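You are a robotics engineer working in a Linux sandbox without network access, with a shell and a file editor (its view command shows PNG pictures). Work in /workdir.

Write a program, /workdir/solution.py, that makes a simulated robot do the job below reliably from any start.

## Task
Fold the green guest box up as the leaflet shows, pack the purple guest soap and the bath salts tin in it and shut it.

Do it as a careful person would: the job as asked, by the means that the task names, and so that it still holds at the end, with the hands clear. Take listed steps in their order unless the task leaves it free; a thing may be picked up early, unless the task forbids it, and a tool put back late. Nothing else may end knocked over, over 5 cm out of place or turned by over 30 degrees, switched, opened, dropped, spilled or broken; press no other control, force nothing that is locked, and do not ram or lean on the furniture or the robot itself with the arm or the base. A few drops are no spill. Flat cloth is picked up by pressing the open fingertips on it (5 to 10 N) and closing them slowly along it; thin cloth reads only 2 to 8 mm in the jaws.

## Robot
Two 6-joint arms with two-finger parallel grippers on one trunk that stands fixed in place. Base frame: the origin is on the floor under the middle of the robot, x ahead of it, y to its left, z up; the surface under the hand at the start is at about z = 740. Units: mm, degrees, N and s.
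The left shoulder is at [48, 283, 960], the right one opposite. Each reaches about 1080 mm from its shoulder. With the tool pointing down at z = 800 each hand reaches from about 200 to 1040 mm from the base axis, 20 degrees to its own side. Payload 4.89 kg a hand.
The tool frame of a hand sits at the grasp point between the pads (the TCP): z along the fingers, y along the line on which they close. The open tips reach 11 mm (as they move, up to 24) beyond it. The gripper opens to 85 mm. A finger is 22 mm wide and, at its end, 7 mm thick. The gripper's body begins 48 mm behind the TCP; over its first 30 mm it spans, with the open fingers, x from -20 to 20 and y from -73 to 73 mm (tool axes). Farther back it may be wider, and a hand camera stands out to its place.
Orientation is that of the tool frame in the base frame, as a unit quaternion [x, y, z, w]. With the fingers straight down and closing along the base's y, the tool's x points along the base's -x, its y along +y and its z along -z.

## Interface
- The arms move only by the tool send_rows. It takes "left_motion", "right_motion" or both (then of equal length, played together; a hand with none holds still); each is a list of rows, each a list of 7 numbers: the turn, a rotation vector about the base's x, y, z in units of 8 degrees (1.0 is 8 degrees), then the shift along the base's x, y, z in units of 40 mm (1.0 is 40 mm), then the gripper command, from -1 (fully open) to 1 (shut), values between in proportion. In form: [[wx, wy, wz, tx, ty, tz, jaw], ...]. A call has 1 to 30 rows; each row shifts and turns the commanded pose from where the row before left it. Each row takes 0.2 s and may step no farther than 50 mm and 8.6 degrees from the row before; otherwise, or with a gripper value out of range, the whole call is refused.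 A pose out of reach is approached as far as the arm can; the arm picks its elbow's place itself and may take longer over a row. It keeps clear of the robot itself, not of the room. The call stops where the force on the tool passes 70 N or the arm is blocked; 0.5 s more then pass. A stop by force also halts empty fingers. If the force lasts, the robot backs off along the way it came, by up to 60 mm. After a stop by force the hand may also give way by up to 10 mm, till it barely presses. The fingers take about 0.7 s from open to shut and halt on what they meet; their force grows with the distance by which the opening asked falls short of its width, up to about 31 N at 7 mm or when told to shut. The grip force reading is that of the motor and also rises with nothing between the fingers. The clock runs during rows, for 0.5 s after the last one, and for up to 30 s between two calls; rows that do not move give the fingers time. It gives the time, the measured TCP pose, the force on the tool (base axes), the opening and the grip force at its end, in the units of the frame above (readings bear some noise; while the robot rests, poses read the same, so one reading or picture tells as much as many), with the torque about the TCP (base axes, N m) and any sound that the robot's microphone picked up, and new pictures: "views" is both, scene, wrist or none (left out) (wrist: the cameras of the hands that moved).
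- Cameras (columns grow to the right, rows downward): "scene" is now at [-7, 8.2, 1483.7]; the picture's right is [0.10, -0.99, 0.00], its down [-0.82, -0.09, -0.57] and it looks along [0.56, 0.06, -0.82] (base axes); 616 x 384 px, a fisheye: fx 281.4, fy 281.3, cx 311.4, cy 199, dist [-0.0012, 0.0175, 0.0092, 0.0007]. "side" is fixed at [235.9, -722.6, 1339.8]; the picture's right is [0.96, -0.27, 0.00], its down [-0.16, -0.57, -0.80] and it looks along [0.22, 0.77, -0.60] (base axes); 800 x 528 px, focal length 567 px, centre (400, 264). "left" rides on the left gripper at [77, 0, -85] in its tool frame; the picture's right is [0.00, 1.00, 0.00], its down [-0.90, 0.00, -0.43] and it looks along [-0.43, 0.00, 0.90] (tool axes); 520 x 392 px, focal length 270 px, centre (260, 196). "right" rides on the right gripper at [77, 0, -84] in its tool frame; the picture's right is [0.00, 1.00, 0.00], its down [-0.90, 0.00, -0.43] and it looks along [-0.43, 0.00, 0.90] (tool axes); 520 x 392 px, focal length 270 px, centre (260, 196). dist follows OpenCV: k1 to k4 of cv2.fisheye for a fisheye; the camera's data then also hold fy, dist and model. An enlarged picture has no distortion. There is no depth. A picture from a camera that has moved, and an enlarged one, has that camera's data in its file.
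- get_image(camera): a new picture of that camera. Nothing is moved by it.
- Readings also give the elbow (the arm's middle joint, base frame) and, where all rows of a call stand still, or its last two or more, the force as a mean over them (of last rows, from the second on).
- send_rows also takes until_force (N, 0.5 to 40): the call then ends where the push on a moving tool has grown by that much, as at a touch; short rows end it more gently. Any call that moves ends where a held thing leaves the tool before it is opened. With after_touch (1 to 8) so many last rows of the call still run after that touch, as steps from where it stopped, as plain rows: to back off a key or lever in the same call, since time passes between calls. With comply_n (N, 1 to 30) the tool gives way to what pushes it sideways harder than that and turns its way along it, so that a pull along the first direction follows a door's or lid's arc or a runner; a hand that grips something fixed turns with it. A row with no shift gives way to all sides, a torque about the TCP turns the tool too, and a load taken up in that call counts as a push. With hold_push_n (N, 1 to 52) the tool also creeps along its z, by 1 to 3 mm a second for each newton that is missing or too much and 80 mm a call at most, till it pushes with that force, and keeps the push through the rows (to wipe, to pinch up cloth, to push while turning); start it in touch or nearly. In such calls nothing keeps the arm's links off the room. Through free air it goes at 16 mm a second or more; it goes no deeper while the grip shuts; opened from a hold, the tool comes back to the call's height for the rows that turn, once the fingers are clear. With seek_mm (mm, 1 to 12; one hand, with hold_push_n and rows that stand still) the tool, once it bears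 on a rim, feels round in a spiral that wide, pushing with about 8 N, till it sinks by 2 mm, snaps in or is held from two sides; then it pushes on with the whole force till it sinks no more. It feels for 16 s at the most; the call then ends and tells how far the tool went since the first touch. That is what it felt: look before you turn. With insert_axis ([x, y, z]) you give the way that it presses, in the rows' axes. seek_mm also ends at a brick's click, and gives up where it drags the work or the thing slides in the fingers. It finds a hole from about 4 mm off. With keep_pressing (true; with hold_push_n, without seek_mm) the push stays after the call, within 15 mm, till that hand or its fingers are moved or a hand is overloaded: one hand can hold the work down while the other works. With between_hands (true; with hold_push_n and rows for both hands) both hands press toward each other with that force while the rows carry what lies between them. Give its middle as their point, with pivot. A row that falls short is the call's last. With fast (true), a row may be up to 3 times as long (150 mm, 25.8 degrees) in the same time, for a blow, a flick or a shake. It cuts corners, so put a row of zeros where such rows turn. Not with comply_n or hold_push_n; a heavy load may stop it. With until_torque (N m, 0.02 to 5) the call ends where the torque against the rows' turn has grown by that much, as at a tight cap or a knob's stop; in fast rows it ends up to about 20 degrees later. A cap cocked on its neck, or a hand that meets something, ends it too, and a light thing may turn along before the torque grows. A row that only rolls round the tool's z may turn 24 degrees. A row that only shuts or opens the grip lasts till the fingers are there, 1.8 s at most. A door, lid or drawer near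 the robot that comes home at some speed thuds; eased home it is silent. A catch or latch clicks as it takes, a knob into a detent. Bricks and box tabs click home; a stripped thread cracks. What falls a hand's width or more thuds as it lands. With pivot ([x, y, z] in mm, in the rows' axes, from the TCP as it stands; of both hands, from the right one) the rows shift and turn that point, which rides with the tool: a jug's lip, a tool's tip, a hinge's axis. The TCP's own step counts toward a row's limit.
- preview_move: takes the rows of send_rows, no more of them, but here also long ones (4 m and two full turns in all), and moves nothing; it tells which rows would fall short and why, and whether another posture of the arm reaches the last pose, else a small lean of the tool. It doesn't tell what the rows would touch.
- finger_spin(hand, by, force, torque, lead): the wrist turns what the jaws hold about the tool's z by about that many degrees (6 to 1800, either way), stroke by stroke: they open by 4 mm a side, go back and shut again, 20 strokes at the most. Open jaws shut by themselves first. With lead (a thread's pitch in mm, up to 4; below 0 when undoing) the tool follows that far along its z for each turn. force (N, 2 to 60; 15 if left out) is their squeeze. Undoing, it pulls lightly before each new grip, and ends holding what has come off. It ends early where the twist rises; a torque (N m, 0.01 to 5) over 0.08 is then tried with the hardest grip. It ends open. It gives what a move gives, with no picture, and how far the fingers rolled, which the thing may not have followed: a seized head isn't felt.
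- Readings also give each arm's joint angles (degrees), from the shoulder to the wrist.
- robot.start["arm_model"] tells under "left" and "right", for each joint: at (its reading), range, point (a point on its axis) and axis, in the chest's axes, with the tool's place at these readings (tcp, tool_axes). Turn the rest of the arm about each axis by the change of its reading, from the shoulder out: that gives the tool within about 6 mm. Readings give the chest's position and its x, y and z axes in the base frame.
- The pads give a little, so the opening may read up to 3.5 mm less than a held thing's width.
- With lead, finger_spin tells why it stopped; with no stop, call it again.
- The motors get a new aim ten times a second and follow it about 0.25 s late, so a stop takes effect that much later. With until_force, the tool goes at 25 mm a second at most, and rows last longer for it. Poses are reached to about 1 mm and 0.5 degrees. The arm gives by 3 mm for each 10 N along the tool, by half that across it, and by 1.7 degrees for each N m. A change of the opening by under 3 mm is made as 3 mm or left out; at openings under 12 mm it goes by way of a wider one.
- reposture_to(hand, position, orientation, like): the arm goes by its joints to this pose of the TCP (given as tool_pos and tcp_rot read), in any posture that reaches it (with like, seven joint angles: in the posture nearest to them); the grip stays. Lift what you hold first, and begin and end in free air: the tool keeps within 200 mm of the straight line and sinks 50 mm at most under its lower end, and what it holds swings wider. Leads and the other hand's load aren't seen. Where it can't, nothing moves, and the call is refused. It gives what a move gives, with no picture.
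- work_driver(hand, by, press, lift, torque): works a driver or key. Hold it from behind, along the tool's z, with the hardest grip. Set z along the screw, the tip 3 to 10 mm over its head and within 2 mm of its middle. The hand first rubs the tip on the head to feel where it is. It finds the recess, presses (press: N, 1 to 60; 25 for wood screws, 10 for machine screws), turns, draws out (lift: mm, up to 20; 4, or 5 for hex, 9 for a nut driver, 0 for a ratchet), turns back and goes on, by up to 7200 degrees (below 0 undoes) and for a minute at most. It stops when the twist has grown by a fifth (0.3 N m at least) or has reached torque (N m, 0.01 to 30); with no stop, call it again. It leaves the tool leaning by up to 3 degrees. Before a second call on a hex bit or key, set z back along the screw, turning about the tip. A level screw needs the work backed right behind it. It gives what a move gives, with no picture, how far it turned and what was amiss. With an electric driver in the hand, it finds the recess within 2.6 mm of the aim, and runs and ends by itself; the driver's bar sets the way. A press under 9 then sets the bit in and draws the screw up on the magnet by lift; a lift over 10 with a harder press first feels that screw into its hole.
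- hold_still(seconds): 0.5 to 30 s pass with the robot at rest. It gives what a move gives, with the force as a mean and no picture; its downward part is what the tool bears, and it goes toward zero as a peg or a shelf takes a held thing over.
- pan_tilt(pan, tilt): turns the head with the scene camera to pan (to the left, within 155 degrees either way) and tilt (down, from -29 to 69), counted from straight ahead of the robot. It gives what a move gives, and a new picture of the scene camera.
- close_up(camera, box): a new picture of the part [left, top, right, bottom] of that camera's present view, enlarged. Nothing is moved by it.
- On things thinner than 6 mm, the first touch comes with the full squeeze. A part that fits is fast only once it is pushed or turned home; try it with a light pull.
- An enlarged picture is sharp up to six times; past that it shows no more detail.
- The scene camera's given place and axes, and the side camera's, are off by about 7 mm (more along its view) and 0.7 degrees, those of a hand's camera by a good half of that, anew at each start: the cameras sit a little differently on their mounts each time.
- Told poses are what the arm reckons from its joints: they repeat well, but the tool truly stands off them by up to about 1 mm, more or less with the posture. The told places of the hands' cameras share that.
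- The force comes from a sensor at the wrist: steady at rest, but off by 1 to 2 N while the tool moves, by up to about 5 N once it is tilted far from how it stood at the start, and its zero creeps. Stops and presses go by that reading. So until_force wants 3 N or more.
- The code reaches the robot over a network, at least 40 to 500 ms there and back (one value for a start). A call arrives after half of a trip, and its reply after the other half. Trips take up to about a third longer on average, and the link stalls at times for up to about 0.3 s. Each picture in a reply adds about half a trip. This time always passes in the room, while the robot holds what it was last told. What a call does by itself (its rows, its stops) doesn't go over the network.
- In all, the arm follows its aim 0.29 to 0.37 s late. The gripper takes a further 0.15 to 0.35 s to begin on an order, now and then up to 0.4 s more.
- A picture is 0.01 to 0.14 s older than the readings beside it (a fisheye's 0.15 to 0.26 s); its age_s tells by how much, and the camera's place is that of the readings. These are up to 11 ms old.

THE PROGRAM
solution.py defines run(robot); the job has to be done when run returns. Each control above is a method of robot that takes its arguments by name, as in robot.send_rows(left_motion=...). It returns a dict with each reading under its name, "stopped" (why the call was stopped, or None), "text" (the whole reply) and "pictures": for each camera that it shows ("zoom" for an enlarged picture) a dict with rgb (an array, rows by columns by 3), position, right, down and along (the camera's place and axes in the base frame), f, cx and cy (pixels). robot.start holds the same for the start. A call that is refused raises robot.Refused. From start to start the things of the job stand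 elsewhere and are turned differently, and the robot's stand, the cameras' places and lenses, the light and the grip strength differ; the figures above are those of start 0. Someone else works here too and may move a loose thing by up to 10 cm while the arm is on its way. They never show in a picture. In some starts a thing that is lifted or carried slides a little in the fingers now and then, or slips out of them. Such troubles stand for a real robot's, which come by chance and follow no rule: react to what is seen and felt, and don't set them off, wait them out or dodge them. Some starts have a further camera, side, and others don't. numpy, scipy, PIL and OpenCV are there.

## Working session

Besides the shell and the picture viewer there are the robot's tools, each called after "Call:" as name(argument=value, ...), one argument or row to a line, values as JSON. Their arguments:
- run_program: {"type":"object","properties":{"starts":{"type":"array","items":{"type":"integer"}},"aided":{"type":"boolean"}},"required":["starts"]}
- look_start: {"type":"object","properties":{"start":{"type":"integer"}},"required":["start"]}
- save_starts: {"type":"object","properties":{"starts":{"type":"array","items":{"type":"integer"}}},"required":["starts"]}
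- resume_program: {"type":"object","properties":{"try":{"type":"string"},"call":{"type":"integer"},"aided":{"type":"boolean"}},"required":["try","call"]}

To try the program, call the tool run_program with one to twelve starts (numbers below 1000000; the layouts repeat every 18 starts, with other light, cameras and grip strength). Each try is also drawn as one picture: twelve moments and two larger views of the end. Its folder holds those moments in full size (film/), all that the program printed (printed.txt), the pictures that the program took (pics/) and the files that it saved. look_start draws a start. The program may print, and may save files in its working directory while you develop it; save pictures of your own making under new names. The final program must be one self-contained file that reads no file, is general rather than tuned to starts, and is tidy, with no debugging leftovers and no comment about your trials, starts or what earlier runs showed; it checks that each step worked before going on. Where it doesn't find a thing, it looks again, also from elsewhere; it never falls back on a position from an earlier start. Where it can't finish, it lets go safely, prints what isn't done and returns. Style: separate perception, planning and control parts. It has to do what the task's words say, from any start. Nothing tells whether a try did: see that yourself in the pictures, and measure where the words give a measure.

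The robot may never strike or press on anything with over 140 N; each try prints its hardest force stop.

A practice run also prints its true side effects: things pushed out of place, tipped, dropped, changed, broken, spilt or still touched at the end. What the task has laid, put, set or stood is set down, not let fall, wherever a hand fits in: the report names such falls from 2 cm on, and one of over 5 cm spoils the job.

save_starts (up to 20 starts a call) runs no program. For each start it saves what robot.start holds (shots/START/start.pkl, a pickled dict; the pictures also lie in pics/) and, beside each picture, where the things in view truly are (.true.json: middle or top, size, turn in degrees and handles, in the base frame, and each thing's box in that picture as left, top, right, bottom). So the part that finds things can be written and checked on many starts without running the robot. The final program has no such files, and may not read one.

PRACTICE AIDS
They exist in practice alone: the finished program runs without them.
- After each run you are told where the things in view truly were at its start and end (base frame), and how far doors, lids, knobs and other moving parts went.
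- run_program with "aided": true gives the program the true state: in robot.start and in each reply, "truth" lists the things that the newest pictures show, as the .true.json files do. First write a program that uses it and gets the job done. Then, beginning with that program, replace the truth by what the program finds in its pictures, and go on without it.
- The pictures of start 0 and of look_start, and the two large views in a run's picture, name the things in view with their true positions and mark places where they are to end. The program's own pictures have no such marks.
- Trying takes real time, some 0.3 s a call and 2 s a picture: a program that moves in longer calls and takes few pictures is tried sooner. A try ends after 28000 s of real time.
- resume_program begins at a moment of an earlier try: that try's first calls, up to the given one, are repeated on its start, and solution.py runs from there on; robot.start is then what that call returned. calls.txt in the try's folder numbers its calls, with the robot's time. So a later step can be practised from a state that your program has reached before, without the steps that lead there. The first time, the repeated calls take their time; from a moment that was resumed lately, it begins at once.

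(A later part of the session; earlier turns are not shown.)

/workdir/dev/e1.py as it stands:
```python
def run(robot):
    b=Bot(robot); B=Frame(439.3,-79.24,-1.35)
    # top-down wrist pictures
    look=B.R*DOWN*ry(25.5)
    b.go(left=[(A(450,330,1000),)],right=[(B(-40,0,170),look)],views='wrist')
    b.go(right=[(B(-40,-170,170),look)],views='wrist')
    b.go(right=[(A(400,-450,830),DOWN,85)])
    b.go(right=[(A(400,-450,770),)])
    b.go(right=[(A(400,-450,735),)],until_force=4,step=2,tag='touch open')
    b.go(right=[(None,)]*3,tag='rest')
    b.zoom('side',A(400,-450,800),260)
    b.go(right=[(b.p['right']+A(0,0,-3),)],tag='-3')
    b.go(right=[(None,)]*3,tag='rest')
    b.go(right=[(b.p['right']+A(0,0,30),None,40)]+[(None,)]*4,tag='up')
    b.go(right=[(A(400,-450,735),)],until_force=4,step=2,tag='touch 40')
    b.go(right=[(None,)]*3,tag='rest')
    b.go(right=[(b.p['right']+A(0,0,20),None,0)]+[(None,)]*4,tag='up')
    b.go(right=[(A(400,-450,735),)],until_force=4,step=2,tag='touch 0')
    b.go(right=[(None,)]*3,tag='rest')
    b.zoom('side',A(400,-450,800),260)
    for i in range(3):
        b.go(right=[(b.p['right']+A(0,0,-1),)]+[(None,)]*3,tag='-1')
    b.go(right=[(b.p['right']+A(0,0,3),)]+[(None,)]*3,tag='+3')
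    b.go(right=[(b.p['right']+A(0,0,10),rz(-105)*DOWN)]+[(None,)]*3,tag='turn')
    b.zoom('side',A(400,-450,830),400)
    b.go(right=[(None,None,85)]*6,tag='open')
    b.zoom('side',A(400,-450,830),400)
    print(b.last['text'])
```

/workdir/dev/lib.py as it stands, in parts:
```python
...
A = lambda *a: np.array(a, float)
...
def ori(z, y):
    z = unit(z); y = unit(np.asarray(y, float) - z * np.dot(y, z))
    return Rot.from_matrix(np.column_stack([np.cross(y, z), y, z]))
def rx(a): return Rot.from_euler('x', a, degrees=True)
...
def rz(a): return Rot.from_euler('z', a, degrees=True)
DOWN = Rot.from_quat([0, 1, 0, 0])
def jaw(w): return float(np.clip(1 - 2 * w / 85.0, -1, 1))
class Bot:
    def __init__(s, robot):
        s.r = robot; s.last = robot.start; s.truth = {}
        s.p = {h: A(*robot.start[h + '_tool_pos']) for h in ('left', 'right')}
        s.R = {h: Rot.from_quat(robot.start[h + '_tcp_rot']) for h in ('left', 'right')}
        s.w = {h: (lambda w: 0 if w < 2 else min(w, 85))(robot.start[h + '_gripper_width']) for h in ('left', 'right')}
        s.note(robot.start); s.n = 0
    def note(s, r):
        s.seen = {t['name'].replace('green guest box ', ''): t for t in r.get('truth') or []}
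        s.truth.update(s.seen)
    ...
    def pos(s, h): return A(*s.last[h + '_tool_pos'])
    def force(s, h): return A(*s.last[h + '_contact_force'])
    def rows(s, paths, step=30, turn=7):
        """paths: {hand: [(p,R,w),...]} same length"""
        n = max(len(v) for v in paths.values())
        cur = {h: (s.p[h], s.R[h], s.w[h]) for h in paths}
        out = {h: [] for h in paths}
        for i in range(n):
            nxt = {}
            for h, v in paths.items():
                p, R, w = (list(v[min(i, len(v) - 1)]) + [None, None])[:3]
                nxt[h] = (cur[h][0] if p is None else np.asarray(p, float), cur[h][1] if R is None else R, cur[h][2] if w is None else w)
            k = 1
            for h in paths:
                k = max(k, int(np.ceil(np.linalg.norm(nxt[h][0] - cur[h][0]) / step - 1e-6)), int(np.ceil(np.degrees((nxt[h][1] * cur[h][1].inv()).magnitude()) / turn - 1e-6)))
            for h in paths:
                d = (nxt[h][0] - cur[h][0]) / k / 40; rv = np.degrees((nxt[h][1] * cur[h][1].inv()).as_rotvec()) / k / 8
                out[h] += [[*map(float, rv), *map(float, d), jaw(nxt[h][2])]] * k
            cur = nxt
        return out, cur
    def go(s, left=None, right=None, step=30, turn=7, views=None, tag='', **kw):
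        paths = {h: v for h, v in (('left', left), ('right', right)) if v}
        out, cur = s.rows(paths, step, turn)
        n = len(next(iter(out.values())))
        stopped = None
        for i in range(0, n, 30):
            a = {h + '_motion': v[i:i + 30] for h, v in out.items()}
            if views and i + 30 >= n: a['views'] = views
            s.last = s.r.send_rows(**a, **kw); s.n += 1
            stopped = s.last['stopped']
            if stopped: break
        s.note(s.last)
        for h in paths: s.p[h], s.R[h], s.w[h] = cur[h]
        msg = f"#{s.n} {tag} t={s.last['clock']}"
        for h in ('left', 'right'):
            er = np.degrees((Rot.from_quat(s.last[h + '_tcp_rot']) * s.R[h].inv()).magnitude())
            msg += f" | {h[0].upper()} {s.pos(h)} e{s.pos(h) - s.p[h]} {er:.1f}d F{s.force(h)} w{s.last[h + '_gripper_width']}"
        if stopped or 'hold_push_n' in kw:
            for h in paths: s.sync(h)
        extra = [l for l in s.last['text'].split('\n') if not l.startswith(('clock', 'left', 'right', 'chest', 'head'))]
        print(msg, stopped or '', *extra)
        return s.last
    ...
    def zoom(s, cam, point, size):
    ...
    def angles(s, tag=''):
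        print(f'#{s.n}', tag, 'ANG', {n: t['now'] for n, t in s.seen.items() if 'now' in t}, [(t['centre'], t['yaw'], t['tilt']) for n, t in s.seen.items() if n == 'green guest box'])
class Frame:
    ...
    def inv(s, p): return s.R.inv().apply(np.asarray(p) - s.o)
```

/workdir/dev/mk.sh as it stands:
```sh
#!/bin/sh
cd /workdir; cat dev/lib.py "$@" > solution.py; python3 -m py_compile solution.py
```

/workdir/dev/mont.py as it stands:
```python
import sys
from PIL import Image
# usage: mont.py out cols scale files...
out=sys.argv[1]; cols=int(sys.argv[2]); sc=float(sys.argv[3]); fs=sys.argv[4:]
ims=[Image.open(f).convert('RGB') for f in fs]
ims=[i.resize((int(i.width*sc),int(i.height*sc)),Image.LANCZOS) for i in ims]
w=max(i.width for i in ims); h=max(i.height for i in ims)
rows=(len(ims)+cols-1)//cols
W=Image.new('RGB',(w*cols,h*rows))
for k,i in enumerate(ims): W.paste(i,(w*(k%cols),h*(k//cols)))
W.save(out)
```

Call:
run_program(
  starts=[0],
  aided=true,
)

```text
start 0: the program crashed; ended at 12 s after 7 calls; force stops 0; side effects: none; picture: runs/003_start0/film.png
truly, at the start (base frame, mm): green guest box middle [439.0, -79.0, 741.0], turned 179.0 degrees; purple guest soap middle [494.0, 216.0, 754.0], turned 87.0 degrees; green guest box inside top [439.0, -81.0, 742.0], turned 179.0 degrees; bath salts tin middle [398.0, 226.0, 754.0], turned 76.0 degrees; green guest box left back ear middle [545.0, -170.0, 741.0], turned to 0.0 degrees (shut 90.0, open 0.0); red soap tray middle [446.0, 221.0, 745.0], turned 84.0 degrees; guest box leaflet middle [719.0, -43.0, 873.0], turned -77.0 degrees; green guest box left side middle [547.0, -82.0, 741.0], turned to -0.0 degrees (shut 90.0, open 0.0); green guest box back wall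 middle [437.0, -169.0, 741.0], turned to -0.0 degrees (shut 90.0, open 0.0); green guest box left lid wing middle [533.0, -260.0, 741.0], turned to 0.0 degrees (shut 90.0, open 0.0); green guest box lid middle [435.0, -254.0, 741.0], turned to -0.0 degrees (shut 90.0, open 0.0); green guest box left front ear middle [549.0, 7.0, 741.0], turned to -0.0 degrees (shut 90.0, open 0.0); green guest box inner wall middle [443.0, 68.0, 741.0], turned to -0.0 degrees (shut 90.0, open 0.0); green guest box front wall middle [442.0, 10.0, 741.0], turned to -0.0 degrees (shut 90.0, open 0.0); green guest box lid flap middle [433.0, -335.0, 741.0], turned to -0.0 degrees (shut 90.0, open 0.0); green guest box right back ear middle [330.0, -165.0, 741.0], turned to 0.0 degrees (shut 90.0, open 0.0)
truly, at the end (base frame, mm): green guest box middle [439.0, -79.0, 741.0], turned 179.0 degrees; purple guest soap middle [494.0, 216.0, 754.0], turned 87.0 degrees; green guest box inside top [439.0, -81.0, 742.0], turned 179.0 degrees; bath salts tin middle [398.0, 226.0, 754.0], turned 76.0 degrees; green guest box lid flap middle [433.0, -335.0, 741.0], turned to -0.0 degrees (shut 90.0, open 0.0); green guest box lid middle [435.0, -254.0, 741.0], turned to -0.0 degrees (shut 90.0, open 0.0); green guest box right lid wing middle [337.0, -255.0, 741.0], turned to 0.0 degrees (shut 90.0, open 0.0); green guest box left lid wing middle [533.0, -260.0, 741.0], turned to 0.0 degrees (shut 90.0, open 0.0); red soap tray middle [446.0, 221.0, 745.0], turned 84.0 degrees; green guest box back wall middle [437.0, -169.0, 741.0], turned to -0.0 degrees (shut 90.0, open 0.0); green guest box right back ear middle [330.0, -165.0, 741.0], turned to 0.0 degrees (shut 90.0, open 0.0); green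 guest box left back ear middle [545.0, -170.0, 741.0], turned to 0.0 degrees (shut 90.0, open 0.0); green guest box inner wall middle [443.0, 68.0, 741.0], turned to -0.0 degrees (shut 90.0, open 0.0); green guest box right side middle [331.0, -77.0, 741.0], turned to -0.0 degrees (shut 90.0, open 0.0); green guest box wall top middle [442.0, 39.0, 741.0], turned to -0.0 degrees (shut 90.0, open 0.0); green guest box left side middle [547.0, -82.0, 741.0], turned to -0.0 degrees (shut 90.0, open 0.0)
truly, parts that move: green guest box left back ear turns from 90 (shut) to 0 (open) degrees: 0 at the start, 0 to 0 on the way, 0 at the end; green guest box left side turns from 90 (shut) to 0 (open) degrees: -0 at the start, -0 to -0 on the way, -0 at the end; green guest box back wall turns from 90 (shut) to 0 (open) degrees: -0 at the start, -0 to -0 on the way, -0 at the end; green guest box left lid wing turns from 90 (shut) to 0 (open) degrees: 0 at the start, 0 to 0 on the way, 0 at the end; green guest box lid turns from 90 (shut) to 0 (open) degrees: -0 at the start, -0 to -0 on the way, -0 at the end; green guest box left front ear turns from 90 (shut) to 0 (open) degrees: -0 at the start, -0 to -0 on the way, -0 at the end; green guest box inner wall turns from 90 (shut) to 0 (open) degrees: -0 at the start, -0 to -0 on the way, -0 at the end; green guest box front wall turns from 90 (shut) to 0 (open) degrees: -0 at the start, -0 to -0 on the way, -0 at the end
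#1  t=2.1 | L [450.1 329.7 999.5] e[ 0.1 -0.3 -0.5] 0.2d F[-0.1 -0.2  0.2] w85.2 | R [399.3 -79.  909.4] e[-0.  -0.7 -0.6] 0.1d F[ 0.3 -0.7 -0.4] w85.2 
#2  t=4.1 | L [450.4 329.7 999.5] e[ 0.4 -0.3 -0.5] 0.0d F[0.  0.1 0.4] w85.2 | R [ 394.7 -248.5  909.3] e[-0.6 -0.2 -0.7] 0.2d F[ 0.5  0.  -0.5] w85.2 
#3  t=6.5 | L [450.3 329.7 999.5] e[ 0.3 -0.3 -0.5] 0.0d F[-0.2  0.2  0.5] w85.2 | R [ 400.  -450.   830.2] e[0.  0.  0.2] 0.3d F[ 0.1  0.  -0.3] w85.2 
#4  t=7.6 | L [450.  330.1 999.6] e[ 0.   0.1 -0.4] 0.1d F[0.1 0.1 0. ] w85.2 | R [ 399.4 -449.4  770.3] e[-0.6  0.6  0.3] 0.2d F[0.1 0.4 0.3] w85.2 
#5 touch open t=10.7 | L [450.2 329.8 999.6] e[ 0.2 -0.2 -0.4] 0.0d F[0.3 0.5 0.6] w85.2 | R [ 400.2 -450.1  750.9] e[ 0.2 -0.1 15.9] 0.2d F[ 0.2 -0.1  0.4] w85.2 stopped in row 12 (right hand): the force on the tool changed by as much as was asked; the commanded pose now lies on the row's line, as far along as the tool got stopped in row 12 (right hand): the force on the tool changed by as much as was asked; the commanded pose now lies on the row's line, as far along as the tool got
#6 rest t=12.0 | L [450.2 329.8 999.6] e[ 0.2 -0.2 -0.4] 0.0d F[0.2 0.5 0.5] w85.2 | R [ 400.1 -450.   750.9] e[-0.1  0.1  0. ] 0.0d F[0.  0.1 0.1] w85.2 
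Traceback (most recent call last):
  File "solution.py", line 99, in run
    b.zoom('side',A(400,-450,800),260)
    ~~~~~~^^^^^^^^^^^^^^^^^^^^^^^^^^^^
  File "solution.py", line 80, in zoom
    r = s.r.close_up(camera=cam, box=[int(u - h), int(v - h * k), int(u + h), int(v + h * k)]); s.n += 1; s.note(r)
Refused: 591 is not a number from 0 to 528
```

```bash
cd /workdir; python3 - <<'E'
s=open('dev/lib.py').read()
s=s.replace("box=[int(u - h), int(v - h * k), int(u + h), int(v + h * k)])","box=[max(0, int(u - h)), max(0, int(v - h * k)), min(c['rgb'].shape[1], int(u + h)), min(c['rgb'].shape[0], int(v + h * k))])")
s=s.replace("print(msg, stopped or '', *extra)","print(msg, (stopped or '')[:70], *[e[:200] for e in extra if e != stopped])")
open('dev/lib.py','w').write(s)
E
sed -i 's/A(400,-450/A(600,-370/g' dev/e1.py; sed -i "s/,views='wrist'//" dev/e1.py; dev/mk.sh dev/e1.py; ls runs/003_start0/pics; python3 dev/mont.py dev/a.png 2 1.5 runs/003_start0/pics/00[12]_right.png
```

```text
000_left.json
000_left.png
000_right.json
000_right.png
000_scene.json
000_scene.png
000_side.json
000_side.png
001_left.json
001_left.png
001_right.json
001_right.png
002_right.json
002_right.png
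```

View /workdir/dev/a.png

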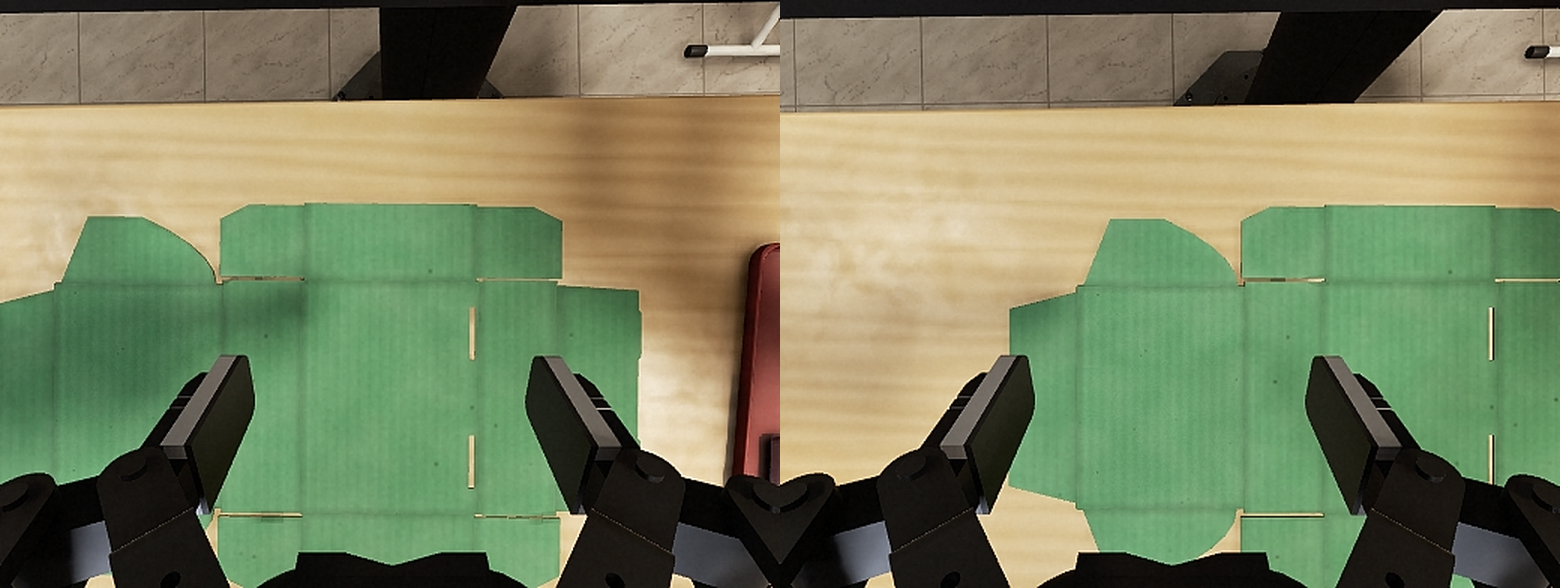

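Call:
run_program(
  starts=[0],
  aided=true,
)

```text
start 0: the program ran to its end; ended at 40 s after 24 calls; force stops 0; side effects: none; picture: runs/004_start0/film.png
truly, at the start (base frame, mm): green guest box middle [439.0, -79.0, 741.0], turned 179.0 degrees; purple guest soap middle [494.0, 216.0, 754.0], turned 87.0 degrees; green guest box inside top [439.0, -81.0, 742.0], turned 179.0 degrees; bath salts tin middle [398.0, 226.0, 754.0], turned 76.0 degrees; green guest box left back ear middle [545.0, -170.0, 741.0], turned to 0.0 degrees (shut 90.0, open 0.0); red soap tray middle [446.0, 221.0, 745.0], turned 84.0 degrees; guest box leaflet middle [719.0, -43.0, 873.0], turned -77.0 degrees; green guest box left side middle [547.0, -82.0, 741.0], turned to -0.0 degrees (shut 90.0, open 0.0); green guest box back wall middle [437.0, -169.0, 741.0], turned to -0.0 degrees (shut 90.0, open 0.0); green guest box left lid wing middle [533.0, -260.0, 741.0], turned to 0.0 degrees (shut 90.0, open 0.0); green guest box lid middle [435.0, -254.0, 741.0], turned to -0.0 degrees (shut 90.0, open 0.0); green guest box left front ear middle [549.0, 7.0, 741.0], turned to -0.0 degrees (shut 90.0, open 0.0); green guest box inner wall middle [443.0, 68.0, 741.0], turned to -0.0 degrees (shut 90.0, open 0.0); green guest box front wall middle [442.0, 10.0, 741.0], turned to -0.0 degrees (shut 90.0, open 0.0); green guest box lid flap middle [433.0, -335.0, 741.0], turned to -0.0 degrees (shut 90.0, open 0.0); green guest box right back ear middle [330.0, -165.0, 741.0], turned to 0.0 degrees (shut 90.0, open 0.0)
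truly, at the end (base frame, mm): green guest box middle [439.0, -79.0, 741.0], turned 179.0 degrees; purple guest soap middle [494.0, 216.0, 754.0], turned 87.0 degrees; green guest box inside top [439.0, -81.0, 742.0], turned 179.0 degrees; bath salts tin middle [398.0, 226.0, 754.0], turned 76.0 degrees; green guest box left lid wing middle [533.0, -260.0, 741.0], turned to 0.0 degrees (shut 90.0, open 0.0); green guest box lid flap middle [433.0, -335.0, 741.0], turned to -0.0 degrees (shut 90.0, open 0.0); green guest box lid middle [435.0, -254.0, 741.0], turned to -0.0 degrees (shut 90.0, open 0.0); green guest box left back ear middle [545.0, -170.0, 741.0], turned to 0.0 degrees (shut 90.0, open 0.0); green guest box back wall middle [437.0, -169.0, 741.0], turned to -0.0 degrees (shut 90.0, open 0.0); red soap tray middle [446.0, 221.0, 745.0], turned 84.0 degrees; green guest box right lid wing middle [337.0, -255.0, 741.0], turned to 0.0 degrees (shut 90.0, open 0.0); green guest box left side middle [547.0, -82.0, 741.0], turned to -0.0 degrees (shut 90.0, open 0.0); green guest box right back ear middle [330.0, -165.0, 741.0], turned to 0.0 degrees (shut 90.0, open 0.0); guest box leaflet middle [719.0, -43.0, 873.0], turned -77.0 degrees; green guest box inner wall middle [443.0, 68.0, 741.0], turned to -0.0 degrees (shut 90.0, open 0.0); green guest box left front ear middle [549.0, 7.0, 741.0], turned to -0.0 degrees (shut 90.0, open 0.0)
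truly, parts that move: green guest box left back ear turns from 90 (shut) to 0 (open) degrees: 0 at the start, 0 to 0 on the way, 0 at the end; green guest box left side turns from 90 (shut) to 0 (open) degrees: -0 at the start, -0 to -0 on the way, -0 at the end; green guest box back wall turns from 90 (shut) to 0 (open) degrees: -0 at the start, -0 to -0 on the way, -0 at the end; green guest box left lid wing turns from 90 (shut) to 0 (open) degrees: 0 at the start, 0 to 0 on the way, 0 at the end; green guest box lid turns from 90 (shut) to 0 (open) degrees: -0 at the start, -0 to -0 on the way, -0 at the end; green guest box left front ear turns from 90 (shut) to 0 (open) degrees: -0 at the start, -0 to -0 on the way, -0 at the end; green guest box inner wall turns from 90 (shut) to 0 (open) degrees: -0 at the start, -0 to -0 on the way, -0 at the end; green guest box front wall turns from 90 (shut) to 0 (open) degrees: -0 at the start, -0 to -0 on the way, -0 at the end
 330.1 999.4] e[ 0.5  0.1 -0.6] 0.0d F[0.  0.4 0.7] w85.2 | R [ 599.6 -369.6  762.3] e[0.  0.1 0. ] 0.0d F[0.1 0.4 0.1] w40.0 
#13 up t=21.8 | L [450.5 330.1 999.4] e[ 0.5  0.1 -0.6] 0.0d F[0.  0.  0.4] w85.2 | R [ 599.3 -369.7  782.2] e[-0.3  0.  -0.1] 0.0d F[ 0.   0.1 -1. ] w0.0 
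#14 touch 0 t=24.6 | L [450.5 330.1 999.4] e[ 0.5  0.1 -0.6] 0.0d F[ 0.  -0.1  0.6] w85.2 | R [ 599.4 -369.6  763.9] e[-0.6  0.4 28.9] 0.0d F[0.3 0.3 0.7] w0.0 stopped in row 11 (right hand): the force on the tool changed by as mu
#15 rest t=25.9 | L [450.5 330.  999.4] e[ 0.5  0.  -0.6] 0.0d F[ 0.3 -0.1  0.6] w85.2 | R [ 599.4 -369.7  763.9] e[ 0.  -0.1  0. ] 0.0d F[ 0.7 -0.2  0.4] w0.0 
#17 -1 t=27.6 | L [450.4 330.1 999.4] e[ 0.4  0.1 -0.6] 0.0d F[0.  0.  0.3] w85.2 | R [ 599.4 -369.7  763.8] e[ 0.  -0.1  0.9] 0.0d F[-0.3  0.2  2.2] w0.0 
#18 -1 t=29.1 | L [450.4 330.1 999.4] e[ 0.4  0.1 -0.6] 0.0d F[ 0.1 -0.1  0.6] w85.2 | R [ 599.4 -369.7  763.8] e[ 0.  -0.1  1.9] 0.0d F[-0.8 -0.4  5.2] w0.0 
#19 -1 t=30.6 | L [450.3 330.1 999.4] e[ 0.3  0.1 -0.6] 0.0d F[-0.2  0.   0.5] w85.2 | R [ 599.4 -369.7  763.8] e[ 0.  -0.1  2.9] 0.0d F[-1.9  0.2  7.8] w0.0 
#20 +3 t=32.1 | L [450.5 330.1 999.4] e[ 0.5  0.1 -0.6] 0.0d F[0.  0.  0.3] w85.2 | R [ 599.4 -369.7  763.9] e[ 0.  -0.1  0. ] 0.0d F[0.8 0.2 0.4] w0.0 
#21 turn t=36.6 | L [450.5 330.  999.4] e[ 0.5  0.  -0.6] 0.0d F[ 0.2 -0.2  0.5] w85.2 | R [ 599.7 -369.6  772.9] e[ 0.3  0.  -1. ] 0.2d F[ 0.   0.  -0.4] w0.0 
#23 open t=39.6 | L [450.5 330.1 999.4] e[ 0.5  0.1 -0.6] 0.0d F[0.3 0.3 0.5] w85.2 | R [ 599.7 -369.6  772.9] e[ 0.3  0.  -1. ] 0.2d F[-0.2 -0.2 -0.8] w84.8 
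clock: 39.6
left_tool_pos: [450.5, 330.1, 999.4]
left_tcp_rot: [0.0, 1.0, 0.0, 0.0]
left_contact_force: [0.3, 0.3, 0.5]
left_mean force: [0.1, -0.01, 0.42]
left_torque: [-0.04, 0.05, 0.01]
left_gripper_width: 85.2
left_gripper_force: 0.0
left_joint angles: [-6.6, -12.4, 0.0, 122.3, 110.0, 90.0, -6.6]
left_elbow: [-30.0, 403.1, 1375.0]
right_tool_pos: [599.7, -369.6, 772.9]
right_tcp_rot: [0.793, 0.609, -0.001, -0.001]
right_contact_force: [-0.2, -0.2, -0.8]
right_mean force: [0.02, -0.05, -0.64]
right_torque: [0.02, -0.03, -0.01]
right_gripper_width: 84.8
right_gripper_force: 0.1
right_joint angles: [-9.0, 28.0, 0.0, 116.8, 144.7, 90.0, 96.0]
right_elbow: [258.0, -443.9, 1334.9]
right joints allow a turn about the tool's z of: [80.0, -270.0]
chest position: [0.1, 0.1, 960.0]
chest axes: [[1.0, 0.0, 0.0], [0.0, 1.0, 0.0], [0.0, 0.0, 1.0]]
head pan, tilt: [6.0, 55.4]
```

```bash
cd /workdir; sed -n 5,14p runs/004_start0/printed.txt | sed 's/| L[^|]*|/|/' | cut -c1-130; ls runs/004_start0/pics | grep png; python3 dev/mont.py dev/a.png 2 1 runs/004_start0/pics/*zoom.png
```

```text
#5 touch open t=10.6 | R [ 599.9 -370.   751. ] e[-0.1  0.  16. ] 0.1d F[0.2 0.8 0.9] w85.2 stopped in row 12 (right hand): the fo
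#6 rest t=11.9 | R [ 599.9 -370.   751.1] e[0.  0.  0.1] 0.0d F[0.2 0.4 0.3] w85.2 
#8 -3 t=13.2 | R [ 600.  -370.1  750.9] e[ 0.1 -0.1  2.9] 0.1d F[-1.8  0.   7.3] w85.6 
#9 rest t=14.5 | R [ 600.  -370.1  750.9] e[ 0.1 -0.1  2.9] 0.1d F[-1.9  0.   7. ] w85.6 
#10 up t=16.1 | R [ 599.1 -369.6  777.8] e[-0.8  0.4 -0.2] 0.3d F[-0.2  0.4 -0.6] w40.0 
#11 touch 40 t=18.8 | R [ 599.6 -369.7  762.3] e[-0.4  0.3 27.3] 0.3d F[0.3 0.2 0.3] w40.4 stopped in row 10 (right hand): the for
#12 rest t=20.1 | R [ 599.6 -369.6  762.3] e[0.  0.1 0. ] 0.0d F[0.1 0.4 0.1] w40.0 
#13 up t=21.8 | R [ 599.3 -369.7  782.2] e[-0.3  0.  -0.1] 0.0d F[ 0.   0.1 -1. ] w0.0 
#14 touch 0 t=24.6 | R [ 599.4 -369.6  763.9] e[-0.6  0.4 28.9] 0.0d F[0.3 0.3 0.7] w0.0 stopped in row 11 (right hand): the force
#15 rest t=25.9 | R [ 599.4 -369.7  763.9] e[ 0.  -0.1  0. ] 0.0d F[ 0.7 -0.2  0.4] w0.0 
000_left.png
000_right.png
000_scene.png
000_side.png
009_zoom.png
020_zoom.png
028_zoom.png
030_zoom.png
```

View /workdir/dev/a.png

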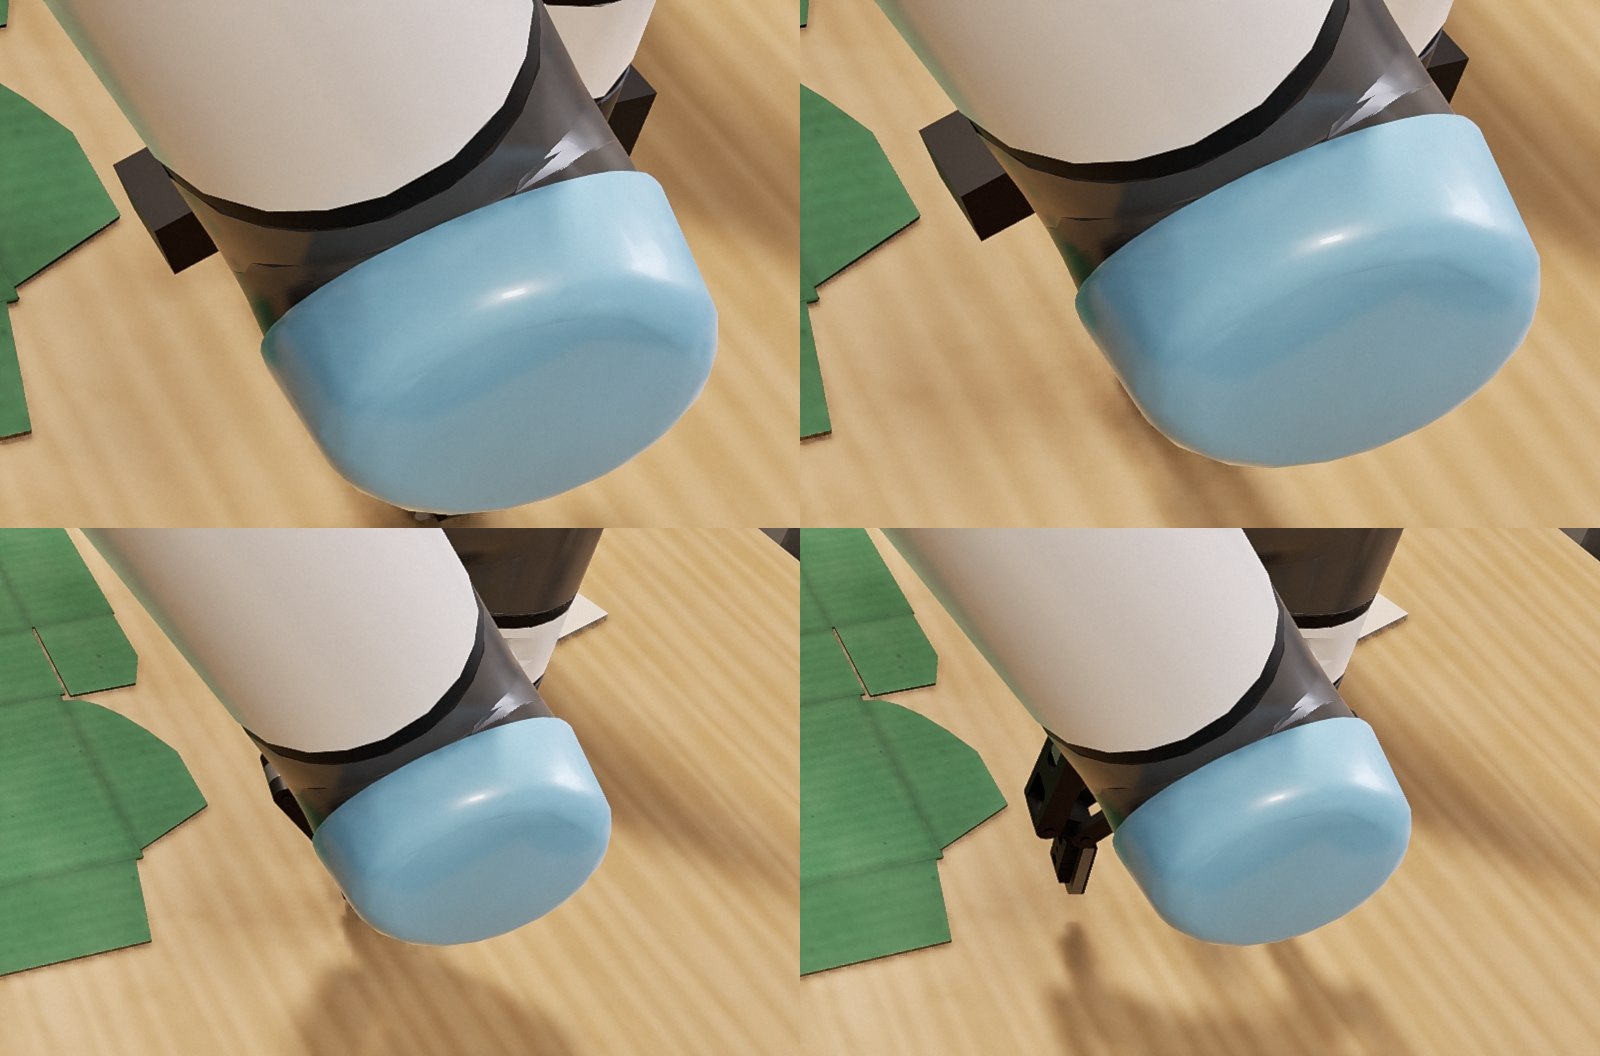

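```bash
cd /workdir
python3 - <<'E'
s=open('dev/lib.py').read()
s=s.replace("class Bot:","""def ext(w): return -35.3 + np.sqrt(59.4 ** 2 - (w / 2 - 5.33) ** 2)
def log(*a):
    with open('log.txt', 'a') as f: print(*a, file=f)
def at(tip, R, w=0, off=(0, 0, 0)):
    \"\"\"waypoint that puts the point (off from the middle of the tips, tool axes) at tip\"\"\"
    return (np.asarray(tip) - R.apply(A(*off) + A(0, 0, ext(w))), R, w)
class Bot:""")
s=s.replace("s.note(robot.start); s.n = 0","s.note(robot.start); s.n = 0; s.B = None")
s=s.replace("""        for h in ('left', 'right'):
            er =""","""        for h in paths:
            er =""")
s=s.replace("""{s.pos(h)} e{s.pos(h) - s.p[h]} {er:.1f}d F{s.force(h)} w""","""{s.B.inv(s.tip(h))} e{s.B.R.inv().apply(s.pos(h) - s.p[h])} {er:.1f}d F{s.B.R.inv().apply(s.force(h))} w""")
s=s.replace("    def force(s, h)","    def tip(s, h): return s.pos(h) + Rot.from_quat(s.last[h + '_tcp_rot']).apply([0, 0, ext(s.last[h + '_gripper_width'])])\n    def force(s, h)")
s=s.replace("print(msg,","log(msg,").replace("print(f'#{s.n}', tag, 'ANG', {n: t['now'] for n, t in s.seen.items() if 'now' in t}","log(f'#{s.n}', tag, 'ANG', {n: t['now'] for n, t in s.seen.items() if abs(t.get('now', 0)) > 0.4}")
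open('dev/lib.py','w').write(s)
E
cat > dev/e2.py <<'E'
def run(robot):
    b=Bot(robot); B=b.B=Frame(439.3,-79.24,-1.35)
    RL=B.R*rx(-30)*DOWN     # body leans to +v
    RR=B.R*ori([0,0,-1],[-1,0,0])
    b.go(left=[at(B(30,45,200),RL)],right=[at(B(-150,0,200),RR)])
    b.go(left=[at(B(30,45,12),RL)],right=[at(B(-146,0,8),RR)])
    b.go(left=[at(B(30,45,-5),RL)],until_force=4,step=2,tag='L touch')
    b.go(left=[(b.p['left']+A(0,0,-6),)]+[(None,)]*2,tag='L press')
    b.go(right=[at(B(-146,0,-5),RR)],until_force=3,step=2,tag='R touch')
    z0=B.inv(b.tip('right'))[2]
    b.go(right=[at(B(-146,0,z0+0.3),RR),at(B(-135,0,z0+0.3),RR)],until_force=3,step=1,tag='R edge')
    u0=B.inv(b.tip('right'))[0]
    b.go(right=[at(B(u0+1.5,0,z0+0.3),RR)]+[(None,)]*2,tag='R push')
    b.zoom('scene',B(-60,0,0),260)
    r=54.4-1.5
    for th in (5,10,20,30,45):
        t=np.radians(th)
        b.go(right=[at(B(u0+54.4-r*np.cos(t),0,z0+0.3+r*np.sin(t)),RR)]+[(None,)]*2,step=3,tag=f'th{th}')
        b.zoom('scene',B(-60,0,0),260); b.angles()
    b.go(right=[at(B(-160,0,50),RR)])
    b.zoom('scene',B(-60,0,0),260); b.angles()
E
dev/mk.sh dev/e2.py
```

```text
(no output)
```

Call:
run_program(
  starts=[0],
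  aided=true,
)

```text
start 0: the program ran to its end; ended at 26 s after 20 calls; force stops 0; side effects: guest box is still touched; picture: runs/005_start0/film.png
truly, at the start (base frame, mm): green guest box middle [439.0, -79.0, 741.0], turned 179.0 degrees; purple guest soap middle [494.0, 216.0, 754.0], turned 87.0 degrees; green guest box inside top [439.0, -81.0, 742.0], turned 179.0 degrees; bath salts tin middle [398.0, 226.0, 754.0], turned 76.0 degrees; green guest box left back ear middle [545.0, -170.0, 741.0], turned to 0.0 degrees (shut 90.0, open 0.0); red soap tray middle [446.0, 221.0, 745.0], turned 84.0 degrees; guest box leaflet middle [719.0, -43.0, 873.0], turned -77.0 degrees; green guest box left side middle [547.0, -82.0, 741.0], turned to -0.0 degrees (shut 90.0, open 0.0); green guest box back wall middle [437.0, -169.0, 741.0], turned to -0.0 degrees (shut 90.0, open 0.0); green guest box left lid wing middle [533.0, -260.0, 741.0], turned to 0.0 degrees (shut 90.0, open 0.0); green guest box lid middle [435.0, -254.0, 741.0], turned to -0.0 degrees (shut 90.0, open 0.0); green guest box left front ear middle [549.0, 7.0, 741.0], turned to -0.0 degrees (shut 90.0, open 0.0); green guest box inner wall middle [443.0, 68.0, 741.0], turned to -0.0 degrees (shut 90.0, open 0.0); green guest box front wall middle [442.0, 10.0, 741.0], turned to -0.0 degrees (shut 90.0, open 0.0); green guest box lid flap middle [433.0, -335.0, 741.0], turned to -0.0 degrees (shut 90.0, open 0.0); green guest box right back ear middle [330.0, -165.0, 741.0], turned to 0.0 degrees (shut 90.0, open 0.0)
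truly, at the end (base frame, mm): green guest box middle [442.0, -80.0, 741.0], turned 179.0 degrees; purple guest soap middle [494.0, 216.0, 754.0], turned 87.0 degrees; green guest box inside top [442.0, -81.0, 742.0], turned 179.0 degrees; bath salts tin middle [398.0, 226.0, 754.0], turned 76.0 degrees; green guest box front wall middle [444.0, 10.0, 741.0], turned to 0.0 degrees (shut 90.0, open 0.0); green guest box wall top middle [445.0, 39.0, 741.0], turned to -0.0 degrees (shut 90.0, open 0.0); green guest box left front ear middle [552.0, 7.0, 741.0], turned to 0.0 degrees (shut 90.0, open 0.0); green guest box right side middle [334.0, -77.0, 741.0], turned to 0.0 degrees (shut 90.0, open 0.0); green guest box inner wall middle [445.0, 68.0, 741.0], turned to -0.0 degrees (shut 90.0, open 0.0); green guest box left side middle [550.0, -82.0, 741.0], turned to 0.0 degrees (shut 90.0, open 0.0); green guest box right front ear middle [336.0, 12.0, 741.0], turned to 0.0 degrees (shut 90.0, open 0.0); green guest box right back ear middle [332.0, -166.0, 741.0], turned to 0.0 degrees (shut 90.0, open 0.0); green guest box back wall middle [440.0, -169.0, 741.0], turned to -0.0 degrees (shut 90.0, open 0.0); green guest box left back ear middle [548.0, -170.0, 741.0], turned to 0.0 degrees (shut 90.0, open 0.0); green guest box right lid wing middle [340.0, -255.0, 741.0], turned to 0.0 degrees (shut 90.0, open 0.0); green guest box lid middle [438.0, -254.0, 741.0], turned to 0.0 degrees (shut 90.0, open 0.0)
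truly, parts that move: green guest box left back ear turns from 90 (shut) to 0 (open) degrees: 0 at the start, 0 to 0 on the way, 0 at the end; green guest box left side turns from 90 (shut) to 0 (open) degrees: -0 at the start, -0 to -0 on the way, 0 at the end; green guest box back wall turns from 90 (shut) to 0 (open) degrees: -0 at the start, -0 to -0 on the way, -0 at the end; green guest box left lid wing turns from 90 (shut) to 0 (open) degrees: 0 at the start, 0 to 0 on the way, 0 at the end; green guest box lid turns from 90 (shut) to 0 (open) degrees: -0 at the start, -0 to -0 on the way, 0 at the end; green guest box left front ear turns from 90 (shut) to 0 (open) degrees: -0 at the start, -0 to -0 on the way, 0 at the end; green guest box inner wall turns from 90 (shut) to 0 (open) degrees: -0 at the start, -0 to -0 on the way, -0 at the end; green guest box front wall turns from 90 (shut) to 0 (open) degrees: -0 at the start, -0 to -0 on the way, 0 at the end
```

```bash
cd /workdir; R=$(ls -d runs/* | tail -1); ls $R; cat $R/log.txt; python3 dev/mont.py dev/a.png 4 0.65 $R/pics/*zoom.png
```

```text
calls.txt
film
film.png
log.txt
pics
printed.txt
solution.py
#1  t=3.3 | L [ 29.9  44.1 199.6] e[-0.2 -0.9 -0.4] 0.2d F[0.1 0.5 1.1] w0.0 | R [-150.1    0.7  200.2] e[-0.1  0.7  0.2] 0.2d F[ 1.1 -0.8 -0.4] w0.0 
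#2  t=5.4 | L [30.  44.2 11. ] e[-0.  -0.8 -1. ] 0.1d F[0.3 0.9 0.8] w0.0 | R [-146.     0.6    8.5] e[0.  0.6 0.5] 0.1d F[0.2 0.3 0.3] w0.0 
#3 L touch t=7.3 | L [30.3 44.4  4.1] e[ 0.3 -0.6  9.1] 0.1d F[0.7 0.4 2.2] w0.0 stopped in row 7 (left hand): the force on the tool changed by as much
#4 L press t=8.7 | L [30.4 44.   2.9] e[ 0.  -0.3  4.7] 0.3d F[-1.5  0.4 13.4] w0.0 
#5 R touch t=10.6 | R [-145.8    0.7    0. ] e[0.2 0.7 5. ] 0.1d F[0.5 0.3 0.8] w0.0 stopped in row 7 (right hand): the force on the tool changed by as muc
#6 R edge t=13.4 | R [-139.    -0.     0.3] e[-4. -0.  0.] 0.2d F[-0.3  0.7 -0.2] w0.0 stopped in row 10 (right hand): the force on the tool changed by as mu
#7 R push t=14.7 | R [-138.    -0.2    0.6] e[-0.4 -0.2  0.3] 0.2d F[ 0.1  0.3 -0.5] w0.0 
#9 th5 t=16.3 | R [-137.1   -0.1    4.6] e[ 0.2 -0.1 -0.3] 0.1d F[-0.2  0.4 -0.3] w0.0 
#10  ANG {} [([442.0, -79.0, 741.0], 179.0, 0)]
#11 th10 t=18.0 | R [-137.     0.2    9.2] e[-0.3  0.2 -0.3] 0.2d F[-0.5  0.3 -0.5] w0.0 
#12  ANG {} [([442.0, -79.0, 741.0], 179.0, 0)]
#13 th20 t=20.0 | R [-134.7    0.1   18.3] e[-0.4  0.2 -0.1] 0.2d F[ 0.2 -0.2 -0.6] w0.0 
#14  ANG {} [([442.0, -79.0, 741.0], 179.0, 0)]
#15 th30 t=22.1 | R [-130.4   -0.1   26.5] e[-0.  -0.  -0.2] 0.2d F[ 0.   0.  -0.3] w0.0 
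#16  ANG {} [([442.0, -79.0, 741.0], 179.0, 0)]
#17 th45 t=24.4 | R [-122.     0.4   37.2] e[-0.   0.5 -0.5] 0.2d F[-0.4  0.8 -0.8] w0.0 
#18  ANG {} [([442.0, -79.0, 741.0], 179.0, 0)]
#19  t=25.6 | R [-160.1   -0.2   50.3] e[-0.1 -0.2  0.3] 0.2d F[ 0.1  0.4 -0.1] w0.0 
#20  ANG {} [([442.0, -80.0, 741.0], 179.0, 0)]
```

View /workdir/dev/a.png

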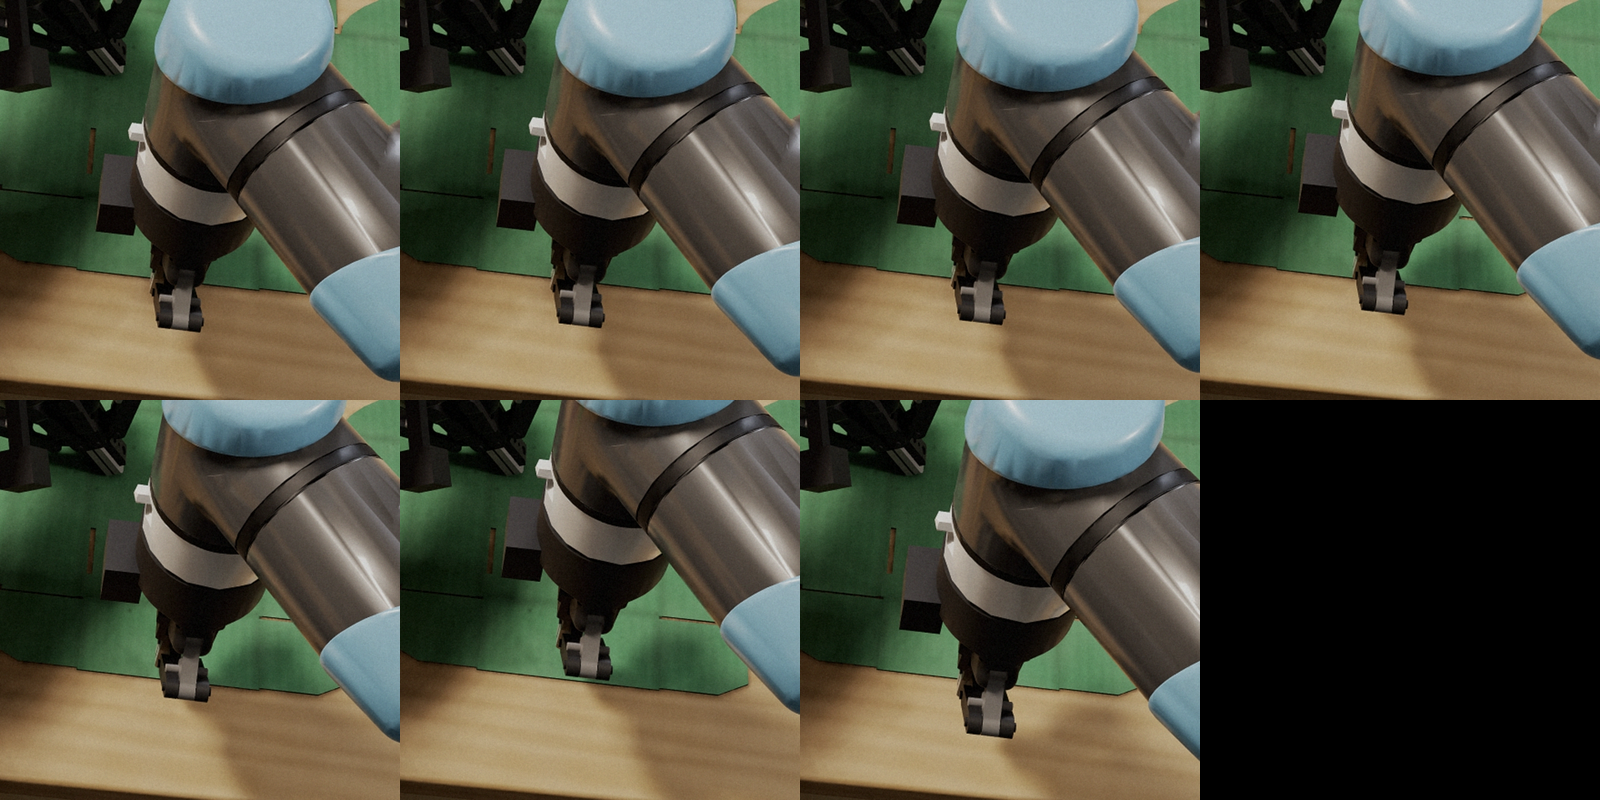

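```bash
cd /workdir; cat > dev/e2.py <<'E'
def run(robot):
    b=Bot(robot); B=b.B=Frame(439.3,-79.24,-1.35)
    RL=B.R*rx(-30)*rz(180-20)*DOWN if 0 else B.R*rx(-30)*DOWN
    RR=B.R*ori([0,0,-1],[-1,0,0])
    b.go(left=[at(B(30,45,200),RL)],right=[at(B(-150,0,200),RR)])
    b.go(left=[at(B(30,45,12),RL)],right=[at(B(-146,0,8),RR)])
    b.go(left=[at(B(30,45,-5),RL)],until_force=4,step=2,tag='L touch')
    b.go(left=[(b.p['left']+A(0,0,-10),)]+[(None,)]*2,tag='L press')
    b.go(right=[at(B(-146,0,-5),RR)],until_force=3,step=2,tag='R touch')
    z0=B.inv(b.tip('right'))[2]+0.2
    for u in (-144,-143,-142,-141,-140):
        b.go(right=[at(B(u,0,z0),RR)]+[(None,)]*2,tag=f'R push {u}')
    b.zoom('side',B(-120,0,0),160); b.angles()
    u0=-142.4;r=54.4-2.4
    for th in (2,5,10,20,30,45):
        t=np.radians(th)
        b.go(right=[at(B(u0+54.4-r*np.cos(t),0,z0+r*np.sin(t)),RR)]+[(None,)]*2,step=3,tag=f'th{th}')
        b.zoom('side',B(-120,0,0),160); b.angles()
    b.go(right=[at(B(-160,0,50),RR)])
    b.zoom('scene',B(-60,0,0),260); b.angles()
E
dev/mk.sh dev/e2.py
```

```text
(no output)
```

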